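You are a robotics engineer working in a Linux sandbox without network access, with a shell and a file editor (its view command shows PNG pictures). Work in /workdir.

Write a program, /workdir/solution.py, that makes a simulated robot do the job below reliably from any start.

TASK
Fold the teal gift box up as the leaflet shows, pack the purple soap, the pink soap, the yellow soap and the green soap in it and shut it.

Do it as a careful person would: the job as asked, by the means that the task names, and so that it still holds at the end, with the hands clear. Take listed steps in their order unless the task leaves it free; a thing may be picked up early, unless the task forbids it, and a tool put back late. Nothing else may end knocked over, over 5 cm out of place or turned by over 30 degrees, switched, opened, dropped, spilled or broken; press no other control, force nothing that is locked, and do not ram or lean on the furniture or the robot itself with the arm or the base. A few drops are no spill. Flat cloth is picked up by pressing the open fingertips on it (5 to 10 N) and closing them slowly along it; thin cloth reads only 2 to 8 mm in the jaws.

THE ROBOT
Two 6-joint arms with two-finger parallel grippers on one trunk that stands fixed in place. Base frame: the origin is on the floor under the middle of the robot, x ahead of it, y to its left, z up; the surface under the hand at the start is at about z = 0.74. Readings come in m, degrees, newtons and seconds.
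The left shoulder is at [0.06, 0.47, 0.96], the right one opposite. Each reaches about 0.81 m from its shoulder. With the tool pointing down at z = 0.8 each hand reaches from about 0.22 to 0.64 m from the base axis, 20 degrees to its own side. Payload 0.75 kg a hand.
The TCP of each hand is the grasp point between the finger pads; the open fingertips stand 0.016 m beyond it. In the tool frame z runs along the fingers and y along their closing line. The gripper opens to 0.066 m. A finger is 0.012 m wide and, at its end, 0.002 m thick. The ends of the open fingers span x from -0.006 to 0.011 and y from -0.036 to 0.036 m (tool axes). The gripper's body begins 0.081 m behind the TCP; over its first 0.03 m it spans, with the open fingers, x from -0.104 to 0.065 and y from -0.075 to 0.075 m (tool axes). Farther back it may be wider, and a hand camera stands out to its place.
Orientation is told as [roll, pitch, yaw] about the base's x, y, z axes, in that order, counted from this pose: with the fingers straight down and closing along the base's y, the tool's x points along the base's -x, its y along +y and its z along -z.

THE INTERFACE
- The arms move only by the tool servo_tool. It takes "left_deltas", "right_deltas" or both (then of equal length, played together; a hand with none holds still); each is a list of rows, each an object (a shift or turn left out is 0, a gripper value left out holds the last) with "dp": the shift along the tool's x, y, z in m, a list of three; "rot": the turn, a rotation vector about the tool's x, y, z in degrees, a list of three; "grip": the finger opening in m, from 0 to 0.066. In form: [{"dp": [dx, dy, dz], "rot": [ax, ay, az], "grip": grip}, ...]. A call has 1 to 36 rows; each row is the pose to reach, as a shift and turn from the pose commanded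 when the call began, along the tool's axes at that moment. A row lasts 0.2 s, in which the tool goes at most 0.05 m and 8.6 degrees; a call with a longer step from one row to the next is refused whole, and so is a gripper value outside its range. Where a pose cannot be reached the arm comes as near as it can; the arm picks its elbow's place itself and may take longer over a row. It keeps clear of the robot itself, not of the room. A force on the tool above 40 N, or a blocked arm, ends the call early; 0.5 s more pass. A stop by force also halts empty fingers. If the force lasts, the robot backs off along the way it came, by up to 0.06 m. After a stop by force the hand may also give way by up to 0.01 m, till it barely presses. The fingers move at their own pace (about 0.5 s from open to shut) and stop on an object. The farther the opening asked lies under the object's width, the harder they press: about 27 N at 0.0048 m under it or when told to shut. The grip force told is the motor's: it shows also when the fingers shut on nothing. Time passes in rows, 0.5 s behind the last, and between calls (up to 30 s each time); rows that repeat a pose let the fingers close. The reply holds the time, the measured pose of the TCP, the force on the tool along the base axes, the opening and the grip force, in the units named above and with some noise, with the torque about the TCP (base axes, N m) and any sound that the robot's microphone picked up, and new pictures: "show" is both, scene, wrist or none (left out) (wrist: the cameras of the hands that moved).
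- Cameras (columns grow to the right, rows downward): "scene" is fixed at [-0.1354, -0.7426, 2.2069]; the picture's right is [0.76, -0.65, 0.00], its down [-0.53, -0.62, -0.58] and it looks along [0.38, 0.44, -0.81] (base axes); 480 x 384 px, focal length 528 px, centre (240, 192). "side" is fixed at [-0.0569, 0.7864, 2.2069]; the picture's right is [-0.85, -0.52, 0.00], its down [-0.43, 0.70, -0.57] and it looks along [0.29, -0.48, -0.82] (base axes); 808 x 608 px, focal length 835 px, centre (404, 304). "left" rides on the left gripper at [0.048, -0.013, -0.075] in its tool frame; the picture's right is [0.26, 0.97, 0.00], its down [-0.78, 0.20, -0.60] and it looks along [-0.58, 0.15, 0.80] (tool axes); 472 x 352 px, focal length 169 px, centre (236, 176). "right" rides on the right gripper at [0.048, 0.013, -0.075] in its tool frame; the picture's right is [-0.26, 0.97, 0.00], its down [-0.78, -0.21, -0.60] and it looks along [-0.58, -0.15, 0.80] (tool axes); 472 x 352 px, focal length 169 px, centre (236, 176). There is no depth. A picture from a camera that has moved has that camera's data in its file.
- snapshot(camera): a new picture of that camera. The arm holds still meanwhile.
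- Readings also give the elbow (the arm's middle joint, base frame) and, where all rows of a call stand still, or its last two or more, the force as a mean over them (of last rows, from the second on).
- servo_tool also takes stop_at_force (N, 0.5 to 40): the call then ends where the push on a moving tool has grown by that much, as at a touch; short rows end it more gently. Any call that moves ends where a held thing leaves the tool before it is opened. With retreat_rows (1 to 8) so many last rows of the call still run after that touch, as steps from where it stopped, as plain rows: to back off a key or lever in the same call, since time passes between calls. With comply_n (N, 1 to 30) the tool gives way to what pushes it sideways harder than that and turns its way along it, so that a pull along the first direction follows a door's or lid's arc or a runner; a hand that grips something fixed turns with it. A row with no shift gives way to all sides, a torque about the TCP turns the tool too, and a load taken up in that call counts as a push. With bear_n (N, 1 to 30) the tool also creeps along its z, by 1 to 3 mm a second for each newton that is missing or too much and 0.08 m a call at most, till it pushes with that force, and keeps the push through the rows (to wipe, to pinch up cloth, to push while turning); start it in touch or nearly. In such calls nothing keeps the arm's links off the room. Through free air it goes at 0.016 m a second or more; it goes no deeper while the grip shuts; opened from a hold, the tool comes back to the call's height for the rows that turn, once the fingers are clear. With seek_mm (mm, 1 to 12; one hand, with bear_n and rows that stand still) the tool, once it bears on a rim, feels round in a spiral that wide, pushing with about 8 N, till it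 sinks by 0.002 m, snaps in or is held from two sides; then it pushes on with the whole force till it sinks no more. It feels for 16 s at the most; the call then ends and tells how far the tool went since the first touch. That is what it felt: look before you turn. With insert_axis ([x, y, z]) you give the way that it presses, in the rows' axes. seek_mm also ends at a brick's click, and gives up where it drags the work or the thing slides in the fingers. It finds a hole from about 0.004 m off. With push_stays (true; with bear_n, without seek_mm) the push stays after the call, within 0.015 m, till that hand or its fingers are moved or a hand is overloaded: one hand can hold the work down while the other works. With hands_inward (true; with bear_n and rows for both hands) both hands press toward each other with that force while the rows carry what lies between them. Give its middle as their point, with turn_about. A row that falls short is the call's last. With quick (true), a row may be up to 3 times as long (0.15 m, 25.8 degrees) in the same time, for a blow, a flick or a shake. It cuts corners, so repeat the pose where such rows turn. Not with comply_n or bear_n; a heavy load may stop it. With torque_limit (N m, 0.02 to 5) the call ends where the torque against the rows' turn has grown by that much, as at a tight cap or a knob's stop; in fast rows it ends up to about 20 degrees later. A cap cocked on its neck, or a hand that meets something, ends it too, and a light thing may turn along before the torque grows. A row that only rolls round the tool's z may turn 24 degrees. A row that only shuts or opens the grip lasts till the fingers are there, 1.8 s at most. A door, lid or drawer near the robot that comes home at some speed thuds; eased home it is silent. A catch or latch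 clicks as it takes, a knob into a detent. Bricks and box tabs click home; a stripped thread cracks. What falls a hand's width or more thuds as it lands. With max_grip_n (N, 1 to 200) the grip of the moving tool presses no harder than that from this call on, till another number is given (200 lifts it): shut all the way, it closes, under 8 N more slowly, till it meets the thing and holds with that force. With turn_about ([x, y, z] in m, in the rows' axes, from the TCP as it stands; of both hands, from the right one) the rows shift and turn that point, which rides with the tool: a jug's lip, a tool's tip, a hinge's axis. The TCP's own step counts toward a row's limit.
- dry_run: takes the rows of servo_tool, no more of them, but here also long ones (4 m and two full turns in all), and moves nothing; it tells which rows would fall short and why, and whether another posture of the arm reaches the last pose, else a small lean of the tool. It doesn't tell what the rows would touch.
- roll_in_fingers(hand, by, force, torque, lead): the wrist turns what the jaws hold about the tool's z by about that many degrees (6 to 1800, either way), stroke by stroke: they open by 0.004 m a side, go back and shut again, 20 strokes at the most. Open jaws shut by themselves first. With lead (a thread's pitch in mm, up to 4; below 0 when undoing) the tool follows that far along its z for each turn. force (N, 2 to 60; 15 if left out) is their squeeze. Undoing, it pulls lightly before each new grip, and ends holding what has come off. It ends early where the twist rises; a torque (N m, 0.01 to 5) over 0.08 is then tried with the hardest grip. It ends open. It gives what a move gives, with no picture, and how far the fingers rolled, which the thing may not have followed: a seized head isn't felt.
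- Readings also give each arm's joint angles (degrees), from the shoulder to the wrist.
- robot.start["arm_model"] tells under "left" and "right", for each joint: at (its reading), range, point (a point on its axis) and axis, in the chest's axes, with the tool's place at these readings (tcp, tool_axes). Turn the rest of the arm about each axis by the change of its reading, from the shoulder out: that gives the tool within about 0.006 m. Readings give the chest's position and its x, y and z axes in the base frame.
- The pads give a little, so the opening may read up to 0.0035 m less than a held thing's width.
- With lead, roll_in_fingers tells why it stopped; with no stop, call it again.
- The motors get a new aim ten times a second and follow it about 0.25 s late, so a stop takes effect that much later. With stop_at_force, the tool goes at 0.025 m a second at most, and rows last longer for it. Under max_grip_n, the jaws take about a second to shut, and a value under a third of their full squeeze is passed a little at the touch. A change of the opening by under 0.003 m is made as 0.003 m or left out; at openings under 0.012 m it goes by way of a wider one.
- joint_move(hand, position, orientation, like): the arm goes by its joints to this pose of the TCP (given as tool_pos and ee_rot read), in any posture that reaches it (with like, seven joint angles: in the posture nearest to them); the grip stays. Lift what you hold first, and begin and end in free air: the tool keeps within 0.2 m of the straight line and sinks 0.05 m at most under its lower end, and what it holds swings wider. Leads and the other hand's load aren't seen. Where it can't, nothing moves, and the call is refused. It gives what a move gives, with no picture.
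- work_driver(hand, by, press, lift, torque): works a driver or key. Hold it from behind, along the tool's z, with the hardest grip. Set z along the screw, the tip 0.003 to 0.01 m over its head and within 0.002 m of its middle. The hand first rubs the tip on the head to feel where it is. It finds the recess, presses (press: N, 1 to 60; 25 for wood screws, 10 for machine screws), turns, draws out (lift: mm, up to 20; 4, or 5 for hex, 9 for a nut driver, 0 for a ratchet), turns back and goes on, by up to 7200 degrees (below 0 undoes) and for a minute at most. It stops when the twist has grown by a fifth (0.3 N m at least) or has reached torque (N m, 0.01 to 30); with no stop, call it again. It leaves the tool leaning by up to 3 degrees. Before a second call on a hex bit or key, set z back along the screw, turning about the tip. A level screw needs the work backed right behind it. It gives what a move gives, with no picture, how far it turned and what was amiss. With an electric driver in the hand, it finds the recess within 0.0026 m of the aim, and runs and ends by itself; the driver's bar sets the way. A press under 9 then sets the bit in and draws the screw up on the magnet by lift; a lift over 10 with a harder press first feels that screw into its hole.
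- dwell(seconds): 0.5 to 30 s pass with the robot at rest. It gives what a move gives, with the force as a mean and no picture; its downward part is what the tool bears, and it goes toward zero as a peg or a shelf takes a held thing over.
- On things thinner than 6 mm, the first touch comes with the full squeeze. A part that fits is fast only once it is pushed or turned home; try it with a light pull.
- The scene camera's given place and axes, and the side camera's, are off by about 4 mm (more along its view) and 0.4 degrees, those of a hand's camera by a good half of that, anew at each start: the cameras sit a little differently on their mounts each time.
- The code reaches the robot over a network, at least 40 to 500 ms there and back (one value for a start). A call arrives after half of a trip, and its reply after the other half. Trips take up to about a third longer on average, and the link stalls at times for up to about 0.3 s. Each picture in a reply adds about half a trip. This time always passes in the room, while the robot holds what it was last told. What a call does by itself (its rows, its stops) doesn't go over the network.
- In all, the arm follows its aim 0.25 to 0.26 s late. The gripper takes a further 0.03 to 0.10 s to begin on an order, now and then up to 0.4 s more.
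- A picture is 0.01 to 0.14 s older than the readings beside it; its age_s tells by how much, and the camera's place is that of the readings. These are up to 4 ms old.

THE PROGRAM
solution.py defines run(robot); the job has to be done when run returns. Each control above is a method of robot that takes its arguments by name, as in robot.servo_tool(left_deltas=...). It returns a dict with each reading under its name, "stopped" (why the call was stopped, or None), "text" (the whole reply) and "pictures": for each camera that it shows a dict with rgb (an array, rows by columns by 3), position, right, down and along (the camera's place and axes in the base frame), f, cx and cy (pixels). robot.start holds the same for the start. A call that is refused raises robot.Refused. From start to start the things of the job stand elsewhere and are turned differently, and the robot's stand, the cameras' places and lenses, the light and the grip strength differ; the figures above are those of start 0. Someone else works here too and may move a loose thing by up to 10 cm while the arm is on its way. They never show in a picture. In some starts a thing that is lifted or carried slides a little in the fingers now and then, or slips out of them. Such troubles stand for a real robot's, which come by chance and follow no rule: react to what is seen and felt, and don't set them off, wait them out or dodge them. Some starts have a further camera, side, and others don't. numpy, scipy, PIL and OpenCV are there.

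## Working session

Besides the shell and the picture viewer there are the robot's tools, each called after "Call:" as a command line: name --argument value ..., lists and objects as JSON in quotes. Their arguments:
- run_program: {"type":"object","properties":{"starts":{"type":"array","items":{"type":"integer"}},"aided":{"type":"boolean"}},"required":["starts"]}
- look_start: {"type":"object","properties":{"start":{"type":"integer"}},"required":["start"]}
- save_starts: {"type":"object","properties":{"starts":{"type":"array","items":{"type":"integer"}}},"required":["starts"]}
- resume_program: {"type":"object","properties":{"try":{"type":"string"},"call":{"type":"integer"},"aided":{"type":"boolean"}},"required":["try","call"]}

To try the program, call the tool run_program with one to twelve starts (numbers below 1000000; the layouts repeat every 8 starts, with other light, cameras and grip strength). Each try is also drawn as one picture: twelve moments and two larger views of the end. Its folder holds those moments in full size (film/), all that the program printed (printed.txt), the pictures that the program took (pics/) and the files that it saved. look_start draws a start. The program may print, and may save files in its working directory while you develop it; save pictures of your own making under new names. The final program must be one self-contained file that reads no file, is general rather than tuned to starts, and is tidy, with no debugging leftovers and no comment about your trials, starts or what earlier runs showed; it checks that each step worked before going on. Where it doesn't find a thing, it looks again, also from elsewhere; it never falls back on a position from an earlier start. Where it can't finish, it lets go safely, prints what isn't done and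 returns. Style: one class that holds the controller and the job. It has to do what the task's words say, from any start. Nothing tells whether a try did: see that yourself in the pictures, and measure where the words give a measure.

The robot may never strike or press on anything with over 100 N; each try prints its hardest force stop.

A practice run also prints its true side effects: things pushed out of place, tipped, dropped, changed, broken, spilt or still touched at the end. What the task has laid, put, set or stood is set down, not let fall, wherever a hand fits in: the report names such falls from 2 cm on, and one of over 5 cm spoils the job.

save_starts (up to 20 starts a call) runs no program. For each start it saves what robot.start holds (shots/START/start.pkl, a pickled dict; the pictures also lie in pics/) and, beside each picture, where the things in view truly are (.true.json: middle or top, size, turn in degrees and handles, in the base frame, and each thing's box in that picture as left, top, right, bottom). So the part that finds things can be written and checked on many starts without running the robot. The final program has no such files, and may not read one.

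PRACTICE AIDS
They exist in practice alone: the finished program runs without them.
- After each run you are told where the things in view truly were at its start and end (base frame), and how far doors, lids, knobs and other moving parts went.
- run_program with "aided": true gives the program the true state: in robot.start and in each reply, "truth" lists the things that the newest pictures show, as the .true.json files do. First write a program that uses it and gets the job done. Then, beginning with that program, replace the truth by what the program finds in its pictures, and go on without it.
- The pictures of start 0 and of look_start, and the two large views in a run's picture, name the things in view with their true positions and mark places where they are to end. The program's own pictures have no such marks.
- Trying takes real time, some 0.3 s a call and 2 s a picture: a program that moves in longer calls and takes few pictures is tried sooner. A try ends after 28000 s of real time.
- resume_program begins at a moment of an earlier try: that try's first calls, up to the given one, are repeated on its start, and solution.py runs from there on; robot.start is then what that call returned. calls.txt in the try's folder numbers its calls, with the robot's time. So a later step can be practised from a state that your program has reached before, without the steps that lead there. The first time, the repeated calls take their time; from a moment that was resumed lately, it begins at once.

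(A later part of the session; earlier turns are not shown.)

```bash
cd /workdir && cat dev/p0_head.py dev/p1_arm.py
```

```text
import re
from functools import partial

import cv2
import numpy as np
from scipy.ndimage import map_coordinates
from scipy.optimize import least_squares
from scipy.spatial.transform import Rotation

HANDS = ("left", "right")
SIGN = {"left": 1, "right": -1}
OTHER = {"left": "right", "right": "left"}
X, Y, Z = np.eye(3)
DOWN = np.diag([-1.0, 1.0, -1.0])  # tool axes at roll, pitch, yaw = 0
TIP = np.array([0.0015, 0.0, 0.016])  # middle of the fingertips, tool frame
OPEN = 0.066
CARD = 0.003
SOAP = np.array([0.062, 0.036, 0.018])
SOAP_HUES = {"purple": (240, 305), "pink": (315, 375), "yellow": (44, 75), "green": (100, 152)}
SLOTS = (0.073, 0.0245, -0.0245, -0.073)  # the soaps' places across the tray
CLEAR = 0.21  # the folding needs the table free this far to both sides
STIFFNESS = np.array([0.75, 4.8, 5.0, 0.5, 0.9, 0.2])  # of the joints, N m per degree

# How far joint offsets (degrees), the box (m, degrees) and a single picture's camera (mm, degrees) may be off.
SURVEY_SPREAD = {"offset": [1, 1, 1, 3, 3, 3], "box": [0.01, 0.01, 0.003, 2], "camera": [1.2] * 3 + [0.25] * 3}
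LOOK_SPREAD = {"offset": [0.2, 0.2, 0.2, 0.5, 0.5, 0.5], "box": [0.01, 0.01, 0.0002, 4], "camera": [0.3] * 3 + [0.1] * 3}

# Silhouette edges of the +y finger (tool frame, y counted from the jaw face).
FINGER_EDGES = np.array([
    [[-0.0012, 0.0001, 0.0160], [-0.0204, 0.0054, -0.0366]],
    [[-0.0018, 0.0002, 0.0150], [0.0040, 0.0001, 0.0165]],
    [[0.0074, 0.0034, 0.0186], [0.0174, 0.0222, -0.0284]],
    [[-0.0186, 0.0079, -0.0590], [-0.0186, 0.0079, -0.0694]]])


def turn(axis, degrees):
    axis = np.asarray(axis, float)
    return Rotation.from_rotvec(np.radians(degrees) * axis / np.linalg.norm(axis)).as_matrix()


def from_vector(vector):
    return Rotation.from_rotvec(vector).as_matrix()


def to_vector(matrix):
    return Rotation.from_matrix(matrix).as_rotvec()


def mirrored(points):
    return [(x, -y) for x, y in points[::-1]]


def blank_panels():
    """The cut pattern in the box frame (x toward the lid, y to the left):
    name -> (parent, point on the crease, crease axis, outline)."""
    def whole(half):
        return half + mirrored(half)

    panels = {
        "base": (None, None, None, whole([(-0.0592, 0.1114), (0.0592, 0.1114)])),
        "front": ("base", (-0.0592, 0), Y, whole([(-0.1002, 0.1114), (-0.0592, 0.1114)])),
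        "top": ("front", (-0.1002, 0), Y, whole([(-0.1069, 0.109), (-0.1002, 0.109)])),
        "inner": ("top", (-0.1069, 0), Y, whole([(-0.145, 0.1067), (-0.1069, 0.109)])),
        "back": ("base", (0.0592, 0), -Y, whole([(0.0592, 0.1114), (0.1003, 0.1114)])),
        "lid": ("back", (0.1003, 0), -Y, whole([(0.1003, 0.108), (0.2087, 0.108)])),
        "tuck": ("lid", (0.2087, 0), -Y, whole([(0.2087, 0.1017), (0.2407, 0.091)]))}
    for hand, sign in SIGN.items():
        put = list if sign > 0 else mirrored
        side = hand + " side"
        ear = [(0.0557, 0.1145), (0.0557, 0.151), (0.086, 0.151), (0.106, 0.140), (0.106, 0.1145)]
        panels[side] = ("base", (0, sign * 0.1114), sign * X, put(
            [(-0.0557, 0.1114), (-0.0557, 0.1528), (0.0557, 0.1528), (0.0557, 0.1114)]))
        panels[hand + " front ear"] = (side, (-0.0557, 0), Y, put([(-x, y) for x, y in ear[::-1]]))
        panels[hand + " back ear"] = (side, (0.0557, 0), -Y, put(ear))
        panels[hand + " wing"] = ("lid", (0, sign * 0.107), sign * X, put(
            [(0.106, 0.107), (0.1123, 0.121), (0.1267, 0.1317), (0.1443, 0.140),
             (0.189, 0.140), (0.2017, 0.107)]))
    return panels


def blank_map():
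    """Each panel's number, from 1, on a 1 mm grid about the box frame's origin."""
    grid = np.zeros((1000, 1000), np.uint8)
    for number, (*_, outline) in enumerate(PANELS.values(), 1):
        cv2.fillPoly(grid, [np.round((np.array(outline)[:, ::-1] + 0.5) * 16000).astype(np.int32)], number, shift=4)
    return grid


def blank_rims():
    """Points round every panel: the panel's index, the point and the outward normal."""
    rims = []
    for index, (*_, outline) in enumerate(PANELS.values()):
        for start, end in zip(np.array(outline), np.roll(outline, -1, 0)):
            length = np.linalg.norm(end - start)
            along = (end - start) / length
            for point in start + np.arange(0.003, length - 0.002, 0.004)[:, None] * along:
                on_tab = point[0] < -0.14 and 0.04 < abs(point[1]) < 0.082
                if not on_tab:
                    rims.append((index, [*point, 0], [-along[1], along[0], 0]))
    return [np.array(column) for column in zip(*rims)]


PANELS = blank_panels()
BLANK = blank_map()
RIMS = blank_rims()


def panel_poses(folds):
    """Rotation and shift of each panel in the box frame for these crease angles."""
    poses = {}
    for name, (parent, point, axis, _) in PANELS.items():
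        if parent is None:
            poses[name] = (np.eye(3), np.zeros(3))
            continue
        rotation = turn(axis, folds.get(name, 0.0))
        pivot = np.array([*point, CARD / 2])
        outer, shift = poses[parent]
        poses[name] = (outer @ rotation, outer @ (pivot - rotation @ pivot) + shift)
    return poses


def placed_panels(box, folds):
    """Rotations and shifts of all panels in the base frame."""
    rotations, shifts = (np.array(column) for column in zip(*panel_poses(folds).values()))
    axes = turn(Z, box[3])
    return axes @ rotations, shifts @ axes.T + box[:3]


def rays_through(view, pixels):
    return np.concatenate([(pixels - view["centre"]) / view["f"], np.ones_like(pixels[..., :1])], -1) @ view["axes"]


def covered(view, pixels, panels):
    """Which of these pixels show the card."""
    rotations, shifts = panels
    eyes = np.einsum("pij,pi->pj", rotations, view["position"] - shifts)[:, None]
    ways = rays_through(view, pixels) @ rotations
    reach = (CARD / 2 - eyes[..., 2]) / (ways[..., 2] + 1e-12)
    cells = np.clip((eyes[..., :2] + reach[..., None] * ways[..., :2]) * 1000 + 500.5, 0, 999).astype(int)
    return ((BLANK[cells[..., 0], cells[..., 1]] == np.arange(1, len(shifts) + 1)[:, None]) & (reach > 0)).any(0)


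def project(view, points):
    local = (points - view["position"]) @ view["axes"].T
    depth = np.maximum(local[..., 2:], 1e-3)
    return view["centre"] + view["f"] * local[..., :2] / depth


def on_level(view, pixels, height):
    rays = rays_through(view, pixels)
    return view["position"] + rays * (height - view["position"][2]) / np.minimum(rays[..., 2:], -1e-3)


def profiles(image, pixels, normals, offsets):
    """The image sampled along a short line through each pixel."""
    at = pixels[:, None] + offsets[None, :, None] * normals[:, None] - 0.5
    return map_coordinates(image, [at[..., 1], at[..., 0]], order=1, cval=np.nan)


def peaks(score, offsets):
    """Height and sub-sample place of each row's highest peak."""
    rows = np.arange(len(score))
    best = score.argmax(1)
    inner = np.clip(best, 2, score.shape[1] - 3)
    height = score[rows, best] * (best == inner)
    near = np.arange(-2, 3)
    weight = np.maximum(score[rows[:, None], inner[:, None] + near] - 0.6 * height[:, None], 1e-9)
    return height, (weight * offsets[inner[:, None] + near]).sum(1) / weight.sum(1)


def soften(residual, scale):
    """Residuals whose squares give a Cauchy loss."""
    return np.sign(residual) * scale * np.sqrt(np.log1p((residual / scale) ** 2))


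class Trouble(Exception):
    """A step of the job did not work."""


class BoxPacker:
    def __init__(self, robot):
        self.robot = robot
        self.reading = robot.start
        self.chain = {hand: self.load_chain(robot.start["arm_model"][hand]) for hand in HANDS}
        self.offset = {hand: np.zeros(6) for hand in HANDS}  # true minus read joint angles
        self.calibrated = dict(self.offset)  # the offsets as the survey found them
        self.mount = {hand: np.zeros(6) for hand in HANDS}  # hand camera's error on its mount
        self.grip = {hand: robot.start[hand + "_gripper_width"] for hand in HANDS}
        self.aim, self.command, self.heading, self.goal = {}, {}, {}, {}
        self.lag_data = {hand: [] for hand in HANDS}
        self.lag = {hand: self.fit_lag(hand) for hand in HANDS}
        for hand in HANDS:
            self.resync(hand)
        self.box = np.array([0, 0, 0.74, 0.0])  # x, y, z of the floor panel's middle, and its yaw
        self.folds = dict.fromkeys(PANELS, 0.0)  # the creases' angles
        self.edge = None  # x of the table's front edge
        self.soaps = {}  # x, y, z, yaw where each was last seen
        self.packed = {}  # the slot of each soap that is in the box

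    # ---- arm kinematics ----

    def load_chain(self, model):
        used = [0, 1, 3, 4, 5, 6]
        chest = np.array(self.reading["chest position"])
        axis = np.array(model["axis"])[used]
        return {"at": np.array(model["at"])[used], "range": np.array(model["range"])[used],
                "point": np.array(model["point"])[used] + chest,
                "axis": axis / np.linalg.norm(axis, axis=1)[:, None],
                "tcp": np.array(model["tcp"]) + chest,
                "tool": Rotation.from_matrix(np.array(model["tool_axes"]).T).as_matrix()}

    def links(self, hand, joints):
        """TCP, tool axes, and a point and the axis of each joint."""
        chain = self.chain[hand]
        turns = from_vector(chain["axis"] * np.radians(joints - chain["at"])[:, None])
        rotation, shift, points, axes = np.eye(3), np.zeros(3), [], []
        for point, axis, local in zip(chain["point"], chain["axis"], turns):
            points.append(rotation @ point + shift)
            axes.append(rotation @ axis)
            shift = rotation @ (point - local @ point) + shift
            rotation = rotation @ local
        return rotation @ chain["tcp"] + shift, rotation @ chain["tool"], np.array(points), np.array(axes)

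    def solve_joints(self, hand, position, rotation, seed):
        """Joint angles near the seed for a TCP pose, and whether the arm can take them."""
        joints = np.array(seed, float)
        for _ in range(60):
            at, tool, points, axes = self.links(hand, joints)
            error = np.r_[position - at, to_vector(rotation @ tool.T)]
            if np.abs(error).max() < 1e-5:
                break
            jacobian = np.vstack([np.cross(axes, at - points).T, axes.T])
            step = np.degrees(np.linalg.solve(jacobian.T @ jacobian + 1e-6 * np.eye(6), jacobian.T @ error))
            joints += step * min(1.0, 15.0 / np.abs(step).max())
        low, high = self.chain[hand]["range"].T
        inside = np.all(joints > low + 3) and np.all(joints < high - 3) and joints[2] > 20
        return joints, bool(inside and np.abs(error).max() < 1e-3)

    def read_pose(self, hand):
        rotation = Rotation.from_euler("xyz", self.reading[hand + "_ee_rot"], degrees=True).as_matrix()
        return np.array(self.reading[hand + "_tool_pos"]), rotation @ DOWN

    def read_joints(self, hand):
        coarse = np.array(self.reading[hand + "_joint angles"])[[0, 1, 3, 4, 5, 6]]
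        return self.solve_joints(hand, *self.read_pose(hand), coarse)[0]

    def true_pose(self, hand, joints=None):
        joints = self.read_joints(hand) if joints is None else joints
        return self.links(hand, joints + self.offset[hand])[:2]

    # ---- soft joints: sag and friction are learned and fed forward ----

    def lag_terms(self, hand, joints, heading):
        """Per joint: its gravity load, the way it last moved, and a constant."""
        at, tool, points, axes = self.links(hand, joints)
        masses = [(1, 0.8, 0.3 * points[1] + 0.7 * points[2]), (2, 0.32, 0.4 * points[2] + 0.6 * points[3]),
                  (3, 0.41, 0.3 * points[3] + 0.7 * points[4]), (4, 0.12, 0.5 * (points[4] + points[5])),
                  (5, 0.75, at + tool @ [-0.012, 0, -0.105])]
        load = np.zeros(6)
        for last, mass, centre in masses:
            arm = np.cross(centre - points[:last + 1], -9.81 * mass * Z)
            load[:last + 1] += (arm * axes[:last + 1]).sum(1)
        return np.stack([load, -heading, np.ones(6)], 1)

    def fit_lag(self, hand):
        prior = np.array([[0, 0.1, 0], [0.14, 0.75, 0], [0.11, 0.4, 0], [0, 0.15, 0], [0, 0.15, 0], [0, 0.15, 0]])
        spread = np.array([[0.01, 0.1, 0.2], [0.05, 0.3, 0.5], [0.05, 0.2, 0.3],
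                           [0.2, 0.1, 0.2], [0.2, 0.1, 0.2], [0.01, 0.1, 0.2]])
        fitted = []
        for j in range(6):
            rows = [terms[j] / 0.15 for terms, _ in self.lag_data[hand][-25:]]
            values = [lag[j] / 0.15 for _, lag in self.lag_data[hand][-25:]]
            rows += list(np.diag(1 / spread[j]))
            values += list(prior[j] / spread[j])
            fitted.append(np.linalg.lstsq(np.array(rows), np.array(values), rcond=None)[0])
        return np.array(fitted)

    def resync(self, hand):
        """Start afresh from the measured pose, as the robot does after a stop."""
        self.aim[hand] = self.read_joints(hand)
        self.command[hand] = self.links(hand, self.aim[hand])[:2]
        self.heading[hand] = np.zeros(6)
        self.rebase(hand)

    def call(self, control, **arguments):
        reply = getattr(self.robot, control)(**arguments)
        if control != "snapshot":
            self.reading = reply
        return reply

    def rows(self, hand, poses):
        origin, axes = self.command[hand]
        return [{"dp": (axes.T @ (position - origin)).tolist(), "rot": np.degrees(to_vector(axes.T @ rotation)).tolist(),
                 "grip": float(grip)} for position, rotation, grip in poses]

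    def play(self, tracks, hold=1, show="none", free=False, **options):
        """Run both hands' lists of (read joint angles, grip, the joints' give), one row each."""
        commands = {}
        for hand, track in tracks.items():
            commands[hand] = []
            for joints, grip, give in track:
                self.heading[hand] = np.clip(self.heading[hand] + (joints - self.aim[hand]) / 0.08, -1, 1)
                self.aim[hand], self.grip[hand] = joints, grip
                lag = (self.lag_terms(hand, joints, self.heading[hand]) * self.lag[hand]).sum(1)
                commands[hand].append((*self.links(hand, joints + give - lag)[:2], grip))
            commands[hand] += commands[hand][-1:] * hold
        count, first = len(next(iter(commands.values()))), 0
        while first < count:
            rows = {hand + "_deltas": self.rows(hand, poses[first:first + 36]) for hand, poses in commands.items()}
            reply = self.call("servo_tool", show=show if first + 36 >= count else "none", **rows, **options)
            if reply["stopped"] and "left the tool" in reply["stopped"]:
                first += int(re.search(r"row (\d+)", reply["stopped"]).group(1))
                first = min(first, count - 1)
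                for hand in HANDS:
                    commands.setdefault(hand, [(*self.command[hand], self.grip[hand])] * count)
                    self.command[hand] = self.read_pose(hand)
            elif reply["stopped"] or "out of reach" in reply["text"]:
                for hand in HANDS if reply["stopped"] else commands:
                    self.resync(hand)
                raise Trouble("the arm was stopped: " + str(reply["stopped"] or "out of reach"))
            else:
                first = min(first + 36, count)
                self.command.update({hand: poses[first - 1][:2] for hand, poses in commands.items()})
        if free:
            for hand in tracks:
                self.learn_lag(hand)
        return reply

    def learn_lag(self, hand):
        joints = self.read_joints(hand)
        lag = joints - self.solve_joints(hand, *self.command[hand], joints)[0]
        if np.abs(lag).max() < 4:
            self.lag_data[hand].append((self.lag_terms(hand, joints, self.heading[hand]), lag))
            self.lag[hand] = self.fit_lag(hand)

    def give(self, hand, joints, force):
        """By how much the joints give when the fingertips push with this force."""
        at, tool, points, axes = self.links(hand, joints)
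        return np.cross(axes, at + tool @ TIP - points) @ force / STIFFNESS

    def tilt_and_roll(self, hand, start, goal):
        """The turn between two goals as a tilt and a roll, taken the way round that the wrist allows."""
        change = start[1].T @ goal[1]
        axis = np.cross(Z, change[:, 2])
        tilt = axis * np.arccos(np.clip(change[2, 2], -1, 1)) / (np.linalg.norm(axis) + 1e-12)
        roll = to_vector(from_vector(-tilt) @ change)[2]
        if abs(roll) > 1:
            joints = self.solve_joints(hand, goal[0], start[1] @ from_vector(tilt), start[4])[0]
            sense = np.sign(self.links(hand, joints)[3][5] @ goal[1][:, 2])
            if abs(joints[5] + sense * np.degrees(roll)) > 180:
                roll -= np.sign(roll) * 2 * np.pi
        return tilt, roll * Z

    def follow(self, paths, step=0.025, swing=5.5, **options):
        """Lead the hands in step through lists of goals (true TCP position, rotation, grip, push)."""
        length = max(len(path) for path in paths.values())
        last = {hand: self.goal[hand] for hand in paths}
        tracks = {hand: [] for hand in paths}
        for index in range(length):
            goals = {hand: path[min(index, len(path) - 1)] for hand, path in paths.items()}
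            tips = {hand: (last[hand][0] + last[hand][1] @ TIP, goals[hand][0] + goals[hand][1] @ TIP) for hand in paths}
            turns = {hand: self.tilt_and_roll(hand, last[hand], goals[hand]) for hand in paths}
            count = 1 + int(max(max(np.linalg.norm(tips[hand][1] - tips[hand][0]) / step,
                                    np.degrees(np.linalg.norm(sum(turns[hand]))) / swing,
                                    np.linalg.norm(goals[hand][3] - last[hand][3]) / 2.1) for hand in paths))
            for hand, (position, rotation, grip, push) in goals.items():
                _, from_rotation, from_grip, from_push, joints = last[hand]
                grip = from_grip if grip is None else grip
                for part in np.arange(1, count + 1) / count:
                    axes = from_rotation @ from_vector(turns[hand][0] * part) @ from_vector(turns[hand][1] * part)
                    tip = tips[hand][0] + (tips[hand][1] - tips[hand][0]) * part
                    joints, possible = self.solve_joints(hand, tip - axes @ TIP, axes, joints)
                    if not possible:
                        raise Trouble("the %s hand cannot reach %s" % (hand, np.round(position, 3)))
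                    give = self.give(hand, joints, from_push + (push - from_push) * part)
                    tracks[hand].append((joints - self.offset[hand], from_grip + (grip - from_grip) * part, give))
                last[hand] = (position, rotation, grip, push, joints)
        self.goal.update(last)
        return self.play(tracks, **options)

    def steer(self, paths, limit, **options):
        """Follow the paths goal by goal, and push up to limit harder where a soft waist joint gave way."""
        extra = {hand: np.zeros(3) for hand in paths}
        for goals in zip(*paths.values()):
            self.follow({hand: [(*goal[:3], goal[3] + extra[hand])] for hand, goal in zip(paths, goals)}, **options)
            for hand in paths:
                at, tool, points, axes = self.links(hand, self.aim[hand])
                lever = np.cross(axes[0], at + tool @ TIP - points[0])
                force = extra[hand] + (self.aim[hand] - self.read_joints(hand))[0] * STIFFNESS[0] * lever / (lever @ lever)
                extra[hand] = force * min(1.0, limit / (np.linalg.norm(force) + 1e-9))
            self.report("steer")

    def rebase(self, hand):
        """Take the joints' present aim as the goal to go on from."""
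        joints = self.aim[hand] + self.offset[hand]
        self.goal[hand] = (*self.links(hand, joints)[:2], self.grip[hand], np.zeros(3), joints)

    # ---- poses in the box frame, given for the left hand and mirrored for the right ----

    def box_frame(self, frame=None):
        frame = self.box if frame is None else frame
        return turn(Z, frame[3]), frame[:3]

    def pose(self, hand, tip, yaw=-90.0, lean=0.0, toward=90.0, grip=None, finger=0, push=(0, 0, 0), frame=None):
        """The goal that puts the fingertips' middle (or finger +1 or -1) at tip. The tool
        is turned by yaw, then its wrist leans by lean toward that compass direction."""
        mirror = np.diag([1.0, SIGN[hand], 1.0])
        rotation = turn(turn(Z, toward) @ Y, lean) @ turn(Z, yaw) @ DOWN
        width = self.grip[hand] if grip is None else grip
        position = np.asarray(tip, float) - rotation @ (TIP + finger * width / 2 * Y)
        axes, origin = self.box_frame(frame)
        return origin + axes @ mirror @ position, axes @ mirror @ rotation @ mirror, grip, axes @ mirror @ push

    def tip(self, hand, finger=0):
        """Where the fingertips are now, in that hand's (mirrored) box frame."""
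        position, rotation = self.true_pose(hand)
        width = self.reading[hand + "_gripper_width"]
        point = position + rotation @ (TIP + SIGN[hand] * finger * width / 2 * Y)
        axes, origin = self.box_frame()
        return axes.T @ (point - origin) * [1, SIGN[hand], 1]

    def headroom(self):
        """A height over the table that clears the box."""
        rotations, shifts = placed_panels(np.zeros(4), self.folds)
        return max(((rotations[RIMS[0], 2] * RIMS[1]).sum(1) + shifts[RIMS[0], 2]).max() + 0.028, 0.07)

    def raised(self, goal, height=None):
        """The goal without push, lifted till both open fingertips are that high over the table."""
        position, rotation, grip = goal[:3]
        lowest = (position + rotation @ TIP)[2] - abs(rotation[2, 1]) * OPEN / 2 - self.box[2]
        height = self.headroom() if height is None else height
        return position + max(height - lowest, 0) * Z, rotation, grip, np.zeros(3)

    def travel(self, goals, height=None, **options):
        """Bring the hands to these goals by way of that height."""
        paths = {hand: [self.raised(self.goal[hand], height), self.raised(goal, height), goal]
                 for hand, goal in goals.items()}
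        return self.follow(paths, free=True, **options)

    def both(self, goals, **options):
        """Lead both hands through the goals that a function gives for a hand."""
        return self.follow({hand: goals(hand) for hand in HANDS}, **options)

    def wait(self, seconds):
        self.call("dwell", seconds=seconds)

    def width(self, hand):
        return self.reading[hand + "_gripper_width"]

    def grasp(self, hands, force, least, most):
        """Shut the fingers with that force on something whose thickness lies between least and most."""
        self.follow({hand: [(*self.goal[hand][:2], 0.0, self.goal[hand][3])] for hand in hands}, hold=5, max_grip_n=force)
        self.check_grip(hands, least, most)

    def check_grip(self, hands, least, most):
        for hand in hands:
            if not least < self.width(hand) < most:
                raise Trouble("the %s hand holds %.1f mm" % (hand, 1000 * self.width(hand)))

    def release(self, hands, width):
        self.follow({hand: [(*self.goal[hand][:2], width, np.zeros(3))] for hand in hands}, hold=2)

    def let_go(self, hand, height=None):
        self.follow({hand: [self.raised(self.goal[hand], -1), self.raised(self.goal[hand], height)]})

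    def back_off(self):
        """Open the fingers and draw both hands back the way that they point."""
        for hand in HANDS:
            self.resync(hand)
        self.both(lambda hand: [(*self.goal[hand][:2], min(self.width(hand) + 0.025, OPEN), np.zeros(3))], hold=2)
        for hand in HANDS:
            position, rotation, *rest = self.goal[hand]
            goal = (position - 0.04 * rotation[:, 2], rotation, *rest[:2])
            if self.reaches(hand, goal):
                self.follow({hand: [goal]}, step=0.01)

    def reaches(self, hand, goal):
        return self.solve_joints(hand, goal[0], goal[1], self.goal[hand][4])[1]

    def room_missing(self, hand, goal):
        """How far a goal has to move away from the robot's body before the arm will take it."""
        poses = []
        for shift in (0.05 * X + 0.1 * Z, 0.05 * X, -0.003 * X):
            joints = self.solve_joints(hand, goal[0] + shift, goal[1], self.goal[hand][4])[0] - self.offset[hand]
            sag = (self.lag_terms(hand, joints, np.zeros(6)) * self.lag[hand]).sum(1)
            poses.append((*self.links(hand, joints - sag)[:2], OPEN))
        short = re.search(r"short by ([\d.]+) m", self.robot.dry_run(**{hand + "_deltas": self.rows(hand, poses)})["text"])
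        return float(short.group(1)) if short else 0.0

    def table(self):
        """The robot's own frame, at the table's height."""
        return self.box * [0, 0, 1, 0]

    def over_box(self, hand):
        """The pose from which the hand's camera sees the whole box."""
        return self.pose(hand, (0.38, 0.165, 0.17), -90, 35, grip=OPEN, frame=self.table())

    def over_side(self, hand):
        """The pose from which the hand's camera sees its side of the table."""
        return self.pose(hand, (0.42, 0.33, 0.19), -90, 15, grip=OPEN, frame=self.table())

    def rise_to(self, pose, hands=HANDS):
        """Lift the hands over everything and take them to that pose."""
        self.follow({hand: [self.raised(self.goal[hand], -1), self.raised(self.goal[hand], self.headroom() + 0.03), pose(hand)]
                     for hand in hands}, hold=2, free=True)
```

```bash
cd /workdir && cat dev/p2_cal.py
```

```text
    # ---- cameras ----

    @staticmethod
    def nominal_mount(hand):
        sign = SIGN[hand]
        return (np.array([0.0474, -sign * 0.0127, -0.0746]),
                np.array([[sign * 0.2565, 0.9665, 0.0], [-0.7755, sign * 0.2058, -0.5968],
                          [-0.5768, sign * 0.1531, 0.8024]]))

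    def shot(self, camera, reply=None):
        """A picture with what is needed to place its camera."""
        picture = (reply or self.call("snapshot", camera=camera))["pictures"][camera]
        shot = {"camera": camera, "rgb": picture["rgb"], "f": picture["f"],
                "centre": np.array([picture["cx"], picture["cy"]], float),
                "position": np.array(picture["position"]),
                "axes": np.array([picture["right"], picture["down"], picture["along"]])}
        if camera in HANDS:
            shot["joints"] = self.read_joints(camera)
            shot["width"] = self.reading[camera + "_gripper_width"]
        return shot

    def tool_view(self, shot, mount):
        position, axes = self.nominal_mount(shot["camera"])
        return dict(shot, position=position + mount[:3] / 1000, axes=axes @ from_vector(np.radians(mount[3:])).T)

    def view(self, shot, offset=None, error=None):
        """The shot with its camera where it truly was; error is a further shift (mm) and turn (degrees)."""
        hand = shot["camera"]
        position, axes = shot["position"], shot["axes"]
        if hand in HANDS:
            local = self.tool_view(shot, self.mount[hand])
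            at, tool = self.links(hand, shot["joints"] + (self.offset[hand] if offset is None else offset))[:2]
            position, axes = at + tool @ local["position"], local["axes"] @ tool.T
        if error is not None:
            position, axes = position + error[:3] / 1000, axes @ from_vector(np.radians(error[3:])).T
        return dict(shot, position=position, axes=axes)

    def calibrate_mount(self, hand, shots):
        """Find how the hand camera sits on its mount from the outline of the open fingers."""
        points, along, inside = [], [], []
        for sign in (1, -1):
            for (start, end), count in zip(FINGER_EDGES, (24, 4, 20, 6)):
                flip, jaw = np.array([1, sign, 1]), shots[0]["width"] / 2 * Y
                points += [(start + part * (end - start) + jaw) * flip for part in np.linspace(0, 1, count)]
                along += [(end - start) * flip * 0.01] * count
                inside += [(np.array([0, 0.006, min(-0.01, start[2] - 0.005)]) + jaw) * flip] * count
        points, along, inside = np.array(points), np.array(along), np.array(inside)

        def outline(mount):
            view = self.tool_view(shots[0], mount)
            pixels = project(view, points)
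            normals = (project(view, points + along) - pixels) @ [[0, 1], [-1, 0]]
            normals *= np.sign(((pixels - project(view, inside)) * normals).sum(1))[:, None]
            return pixels, normals / np.linalg.norm(normals, axis=1)[:, None]

        mount = np.zeros(6)
        for reach in (16, 10, 5, 3, 2):
            pixels, normals = outline(mount)
            offsets = np.arange(-reach - 3, reach + 3.01, 0.25)
            found = []
            for shot in shots:
                light = profiles(shot["rgb"] @ np.float32([0.3, 0.59, 0.11]), pixels, normals, offsets)
                rise = np.nan_to_num(light[:, 16:-8] - light[:, 8:-16]) * (light[:, :-24] < 90)
                height, place = peaks(rise, offsets[12:-12])
                found.append((pixels + place[:, None] * normals, height > 20))

            def residuals(trial):
                at, across = outline(trial)
                gaps = [((target - at) * across).sum(1)[good] for target, good in found]
                return np.r_[soften(np.concatenate(gaps) / 0.5, max(reach / 3, 1)), trial / [2, 2, 2, 0.25, 0.25, 0.25]]

            mount = least_squares(residuals, mount).x
        self.mount[hand] = mount

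    # ---- the flat blank ----

    @staticmethod
    def colours(rgb):
        """How teal and how much like bare wood each pixel is."""
        red, green, blue = np.moveaxis(rgb.astype(np.float32), 2, 0)
        total = red + green + blue + 30
        teal = (np.minimum(green, blue) - red - 1.5 * np.maximum(green - blue - 0.04 * total, 0)) / total
        return teal, np.minimum((red - blue) / total, (red - 70) / 300)

    @staticmethod
    def blank_distance():
        """Signed distance to the flat blank's outline on a 1 mm grid about the box frame's origin."""
        mask = cv2.morphologyEx((BLANK > 0).astype(np.uint8), cv2.MORPH_CLOSE, np.ones((5, 5), np.uint8))
        return (cv2.distanceTransform(1 - mask, cv2.DIST_L2, 5) - cv2.distanceTransform(mask, cv2.DIST_L2, 5)) / 1000

    def find_blank(self, shots):
        """The blank's rough place: where it covers the most teal and the least wood in the fixed cameras."""
        cell, height = 0.004, self.box[2]
        grid = np.stack(np.meshgrid(np.arange(0, 0.9, cell), np.arange(-0.6, 0.6, cell), [height], indexing="ij"), -1)
        score = 0
        for shot in shots:
            teal, wood = self.colours(shot["rgb"])
            pixels = project(shot, grid[:, :, 0]).astype(np.float32) - 0.5
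            vote = (teal > 0.06).astype(np.float32) - (wood > 0.08)
            score = score + cv2.remap(vote, pixels[..., 0], pixels[..., 1], cv2.INTER_LINEAR)
        distance = self.blank_distance()
        local = np.stack(np.meshgrid(*[np.arange(-75, 76) * cell] * 2, indexing="ij"), -1)
        best = (-np.inf, None)
        for yaw in range(-90, 91, 2):
            index = np.round(local @ turn(Z, yaw)[:2, :2] * 1000 + 500).astype(int)
            gap = distance[index[..., 0], index[..., 1]]
            pattern = ((gap < 0) - 1.0 * ((gap >= 0) & (gap < 0.015))).astype(np.float32)
            match = cv2.filter2D(score, -1, pattern, borderType=cv2.BORDER_CONSTANT) / (gap < 0).sum()
            if match.max() > best[0]:
                best = (match.max(), np.r_[grid[np.unravel_index(match.argmax(), match.shape)][0], yaw])
        return best[1] if best[0] > 0.35 else None

    def rough_offsets(self, hand, shots):
        """Joint offsets that lay the border between teal and wood roughly on the blank's outline."""
        distance = self.blank_distance()
        axes, origin = self.box_frame()
        borders = []
        for shot in shots:
            teal, wood = self.colours(shot["rgb"])
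            near_wood = cv2.dilate((wood > 0.08).astype(np.uint8), np.ones((5, 5), np.uint8)) > 0
            pixels = np.argwhere((teal > 0.06) & near_wood)[::8, ::-1] + 0.5
            spots = on_level(self.view(shot), pixels, origin[2] + CARD)
            borders.append(pixels[np.linalg.norm(spots - origin, axis=1) < 0.33])

        def residuals(offset, scale):
            gaps = []
            for shot, pixels in zip(shots, borders):
                local = (on_level(self.view(shot, offset), pixels, origin[2] + CARD) - origin) @ axes
                gaps.append(map_coordinates(distance, local[:, :2].T * 1000 + 500, order=1, mode="nearest"))
            return np.r_[soften(np.concatenate(gaps) / 0.01, scale), offset / [1, 1, 1, 3, 3, 3]]

        for scale in (3, 1, 0.4):
            self.offset[hand] = least_squares(residuals, self.offset[hand], args=(scale,), diff_step=None).x

    # ---- following the box as it is folded ----

    def votes(self, shots):
        """For each shot its view, and a thinned-out set of its teal (+1) and wood (-1) pixels."""
        samples = []
        for shot in shots:
            teal, wood = self.colours(cv2.resize(shot["rgb"], None, fx=0.2, fy=0.2, interpolation=cv2.INTER_AREA))
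            vote = (teal > 0.06).astype(float) - (wood > 0.08)
            samples.append((self.view(shot), np.argwhere(vote)[:, ::-1] * 5 + 2.5, vote[vote != 0]))
        return samples

    @staticmethod
    def votes_covered(samples, box, folds):
        panels = placed_panels(box, folds)
        return np.concatenate([vote[covered(view, pixels, panels)] for view, pixels, vote in samples])

    def agreement(self, samples):
        """Near 1 where the model lies on teal, less where it lies on wood."""
        votes = self.votes_covered(samples, self.box, self.folds)
        return votes.sum() / (len(votes) + 20)

    def search_box(self, samples, boxes, guesses):
        """From the best of these places and each guess at some creases, move the
        model till it covers the most teal and the least wood."""
        unsure = list(guesses[0])

        def score(values):
            return self.votes_covered(samples, values[:4], {**self.folds, **dict(zip(unsure, values[4:]))}).sum()

        def climb(values):
            best = score(values)
            for size in (8, 4, 2, 1, 2, 1):
                moved = True
                while moved:
                    moved = False
                    for step in np.vstack([steps, -steps]) * size:
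                        trial = values + step
                        value = score(trial) if np.all(trial[4:] > -5) else best
                        if value > best + 2 * size:
                            best, values, moved = value, trial, True
            return values

        steps = np.delete(np.diag([0.002, 0.002, 0, 1.0] + [3.0] * len(unsure)), 2, 0)
        starts = [max((np.r_[box, [guess[name] for name in unsure]] for box in boxes), key=score) for guess in guesses]
        ends = [climb(start) for start in starts]
        values = ends[np.argmax([score(end) - 5 * rank for rank, end in enumerate(ends)])]
        self.box = values[:4]
        self.folds.update(zip(unsure, values[4:]))

    def rim_edges(self, view, panels, reach):
        """The rim points that are seen against the table: panel, point, pixel where it is, edge normal."""
        index, local, outward = RIMS
        rotations, shifts = panels[0][index], panels[1][index]
        above = np.einsum("ni,ni->n", rotations[..., 2], view["position"] - shifts) > CARD / 2
        local = local + CARD * above[:, None] * Z

        def seen(points):
            return project(view, np.einsum("nij,nj->ni", rotations, points) + shifts)
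        pixels = seen(local)
        normals = (seen(local + np.cross(outward, Z) * 0.001) - pixels) @ [[0, 1], [-1, 0]]
        normals *= np.sign(((seen(local + outward * 0.001) - pixels) * normals).sum(1))[:, None]
        normals /= np.linalg.norm(normals, axis=1)[:, None] + 1e-12
        strip = np.maximum(((seen(local * [1, 1, 0] + CARD * ~above[:, None] * Z) - pixels) * normals).sum(1), 0)
        beyond = pixels + (strip[:, None] + 3) * normals
        free = ~covered(view, beyond, panels) & ~covered(view, beyond + reach * normals, panels)
        free &= covered(view, pixels - 2.5 * normals, panels)
        offsets = np.arange(-reach - 4, reach + 4.01, 0.5)
        teal = np.nan_to_num(profiles(self.colours(view["rgb"])[0], pixels, normals, offsets))
        red = np.nan_to_num(profiles(view["rgb"][..., 0].astype(np.float32), beyond, normals, offsets))
        fall = (teal[:, 6:-10] - teal[:, 10:-6]) * (teal[:, 2:-14] > 0.05) * (red[:, 10:-6] > 80)
        height, place = peaks(fall, offsets[8:-8])
        good = free & (height > 0.05)
        return index[good], local[good], (pixels + place[:, None] * normals)[good], normals[good]

    def fit_box(self, shots, unsure, spread, reaches):
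        """Fit the box, its unsure creases and the arms' joint offsets to its outline in hand pictures.
        Gives the number of edge points that agree and how well each value is known."""
        count = 16 + len(unsure)
        spread = np.r_[spread["offset"], spread["offset"], spread["box"], [10.0] * len(unsure),
                       np.tile(spread["camera"], len(shots))]
        start = np.r_[self.calibrated["left"], self.calibrated["right"], self.box,
                      [self.folds.get(name, 0.0) for name in unsure], np.zeros(6 * len(shots))]
        used = [np.r_[6 * HANDS.index(shot["camera"]) + np.arange(6), 12:count, count + 6 * number + np.arange(6)]
                for number, shot in enumerate(shots)]

        def scene(own, shot):
            folds = {**self.folds, **dict(zip(unsure, own[10:]))}
            return self.view(shot, own[:6], own[-6:]), placed_panels(own[6:10], folds)

        def gaps(own, shot, edges):
            (view, (rotations, shifts)), (index, local, pixels, normals) = scene(own, shot), edges
            points = np.einsum("nij,nj->ni", rotations[index], local) + shifts[index]
            return ((project(view, points) - pixels) * normals).sum(1)

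        values = np.r_[self.offset["left"], self.offset["right"], start[12:]]
        for reach in reaches:
            found = [self.rim_edges(*scene(values[part], shot), reach) for part, shot in zip(used, shots)]
            for _ in range(3):
                normal, slope, support = np.diag(spread ** -2.0), (values - start) / spread ** 2, 0
                for part, shot, edges in zip(used, shots, found):
                    gap = gaps(values[part], shot, edges)
                    jacobian = np.stack([(gaps(values[part] + nudge, shot, edges) - gap) / nudge.max()
                                         for nudge in np.diag(spread[part]) * 1e-3], 1)
                    weight = 1 / (1 + (gap / (reach / 4)) ** 2)
                    normal[np.ix_(part, part)] += jacobian.T @ (jacobian * weight[:, None])
                    slope[part] += jacobian.T @ (gap * weight)
                    support += (np.abs(gap) < 1.5).sum()
                values = values - np.linalg.solve(normal, slope)
        for shot, part in zip(shots, used):
            self.offset[shot["camera"]] = values[part[:6]]
        self.box = values[12:16]
        self.folds.update(zip(unsure, values[16:]))
        return support, np.sqrt(np.diag(np.linalg.inv(normal)))[12:count]

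    def look(self, *guesses):
        """Find the box from where the hands are. Each guess holds angles that the same few creases may have."""
        guesses = guesses or ({},)
        shots = [self.shot(hand) for hand in HANDS]
        samples, last = self.votes(shots), self.box
        self.search_box(samples, [last], guesses)
        if self.agreement(samples) < 0.8:
            shifts = np.arange(-0.12, 0.121, 0.03)
            self.search_box(samples, [last + [x, y, 0, yaw] for x in shifts for y in shifts for yaw in (-40, -20, 0, 20, 40)], guesses)
        if self.agreement(samples) < 0.6:
            self.box = last
            raise Trouble("the box is not seen")
        self.report_fit = self.agreement(samples), self.fit_box(shots, list(guesses[0]), LOOK_SPREAD, (8, 4, 2))
        for hand in HANDS:
            self.rebase(hand)
        return shots

    def inspect(self, *guesses):
        self.rise_to(self.over_box)
        return self.look(*guesses)

    def approach(self, goals, height=None):
        """Hover over the goals that a function gives, find the box from there, and go down to them."""
        for _ in range(3):
            self.travel({hand: self.raised(goal, height) for hand, goal in goals().items()}, height, hold=2)
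            last = self.box
            self.look()
            if np.all(np.abs(self.box - last) < [0.02, 0.02, 1, 8]):
                self.travel(goals(), height)
                return
            self.rise_to(self.over_box)
        raise Trouble("the box does not stay where it is")

    # ---- the table and the soaps ----

    def find_edge(self, shots):
        """The x at which the wood begins, beside the box."""
        xs, found = np.arange(0.19, 0.32, 0.001), []
        for shot in shots:
            ys = SIGN[shot["camera"]] * np.arange(0.2, 0.36, 0.005)
            pixels = project(self.view(shot), np.stack(np.meshgrid(xs, ys, self.box[2]), -1)[:, :, 0]).astype(np.float32) - 0.5
            wood = cv2.remap(self.colours(shot["rgb"])[1], pixels[..., 0], pixels[..., 1], cv2.INTER_LINEAR)
            height, place = peaks(np.median(wood[:, 6:] - wood[:, :-6], 0)[None], xs[3:-3])
            found += list(place[height > 0.03])
        if not found:
            raise Trouble("the table's edge is not seen")
        return np.mean(found)

    def soap_votes(self, rgb, name):
        """+1 where a picture has that soap's colour, -1 where it has another; the wood sets the white balance."""
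        wood = rgb[self.colours(rgb)[1] > 0.08]
        gain = [1.0, 0.835, 0.62] / np.median(wood, 0) * np.median(wood[:, 0]) if len(wood) > 500 else 1.0
        hue, saturation, value = np.moveaxis(cv2.cvtColor((rgb * gain / 255).astype(np.float32), cv2.COLOR_RGB2HSV), 2, 0)
        low, high = SOAP_HUES[name]
        coloured = (saturation > 0.2) & (value > 0.2)
        own = coloured & ((hue - low) % 360 < high - low) & ((saturation > 0.45) | (name != "yellow"))
        return 2.0 * own - coloured

    def fit_soap(self, view, name):
        """The place at which a soap's outline covers most of its colour, and the share of it that does."""
        vote, level = self.soap_votes(view["rgb"], name), self.box[2]
        spots = on_level(view, np.argwhere(vote > 0)[:, ::-1] + 0.5, level + 0.014)[:, :2]
        counts, xs, ys = np.histogram2d(*spots.T, [np.arange(0.2, 0.8, 0.01), np.arange(-0.6, 0.6, 0.01)])
        counts = cv2.GaussianBlur(counts, (0, 0), 2.5)
        row, column = np.unravel_index(counts.argmax(), counts.shape)
        corners = SOAP * [[x, y, z] for x in (-0.5, 0.5) for y in (-0.5, 0.5) for z in (0, 1)]

        def inside(place):
            mask = np.zeros(vote.shape, np.uint8)
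            outline = project(view, corners @ turn(Z, place[3]).T + place[:3]) - 0.5
            cv2.fillConvexPoly(mask, cv2.convexHull(np.round(np.clip(outline, -2000, 2000) * 16).astype(np.int32)), 1, shift=4)
            return vote[mask > 0]

        def score(place):
            return inside(place).sum()

        place = max((np.array([xs[row] + 0.005, ys[column] + 0.005, level, yaw]) for yaw in range(-90, 90, 15)), key=score)
        steps = np.diag([0.001, 0.001, 0, 1.5])[[0, 1, 3]]
        for size in (8, 4, 4, 2, 2, 1, 1, 0.5):
            for step in steps * size:
                trials = place + np.arange(-2, 3)[:, None] * step
                scores = np.array([score(trial) for trial in trials])
                place = trials[scores == scores.max()].mean(0)
        place[3] = (place[3] + 90) % 180 - 90
        return place, (inside(place) > 0).sum() / (len(inside(place)) + 30)

    def find_soap(self, name, shots):
        """Note where the soap is seen best in these shots; tells whether it is seen at all."""
        place, share = max((self.fit_soap(self.view(shot), name) for shot in shots), key=lambda fit: fit[1])
        self.report_soap = share
        if share > 0.25:
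            self.soaps[name] = place
        return share > 0.25

    def find_soaps(self, names):
        """Look for these soaps over both sides of the table, then over the box, then with the fixed cameras."""
        for pose, cameras in ((self.over_side, HANDS), (self.over_box, HANDS), (self.over_box, self.fixed_cameras()),
                              (self.over_side, self.fixed_cameras())):
            self.rise_to(pose)
            shots = [self.shot(camera) for camera in cameras]
            names = [name for name in names if not self.find_soap(name, shots)]
            if not names:
                return
        raise Trouble("the %s soap is not seen" % names[0])

    def fixed_cameras(self):
        return [camera for camera in self.robot.start["pictures"] if camera not in HANDS]

    def survey(self):
        """Find the flat blank and the table's edge, and calibrate arms and hand cameras on the blank."""
        for pose, cameras in ((self.over_side, self.fixed_cameras()), (self.over_box, self.fixed_cameras() + list(HANDS))):
            self.both(lambda hand: [pose(hand)], hold=2, free=True)
            box = self.find_blank([self.view(self.shot(camera)) for camera in cameras])
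            if box is not None:
                break
        else:
            raise Trouble("the flat box is not seen")
        self.box, beside, shots = box, [self.shot(hand) for hand in HANDS], []
        self.report("rough", self.box)
        frame = np.array([max(box[0], 0.39), 0.5 * box[1], box[2], 0])
        poses = [partial(self.pose, tip=tip, yaw=yaw, lean=lean, toward=toward, frame=frame) for tip, yaw, lean, toward in (
            ((0, 0.15, 0.11), -90, 0, 90), ((-0.1, 0.13, 0.07), -45, 0, 90), ((0.07, 0.15, 0.07), -135, 15, 135),
            ((-0.08, 0.12, 0.07), 0, 30, 90), ((0, 0.16, 0.06), -90, 35, 90))]
        for pose in poses + [self.over_box]:
            reply = self.both(lambda hand: [pose(hand)], hold=2, show="wrist", free=True)
            shots += [self.shot(hand, reply) for hand in HANDS]
        for hand in HANDS:
            own = [shot for shot in shots if shot["camera"] == hand]
            self.calibrate_mount(hand, own)
            self.rough_offsets(hand, own)
        self.report("fit", self.fit_box(shots, (), SURVEY_SPREAD, (10, 6, 3, 2))[0], self.box)
        for hand in HANDS:
            self.rebase(hand)
        self.report("agree", min(self.agreement([sample]) for sample in self.votes(shots)))
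        if min(self.agreement([sample]) for sample in self.votes(shots)) < 0.8:
            raise Trouble("the pictures of the flat box do not agree")
        self.calibrated = dict(self.offset)
        self.edge = self.find_edge(beside)
        self.report("edge", self.edge)

    def report(self, *items):
        pass
```

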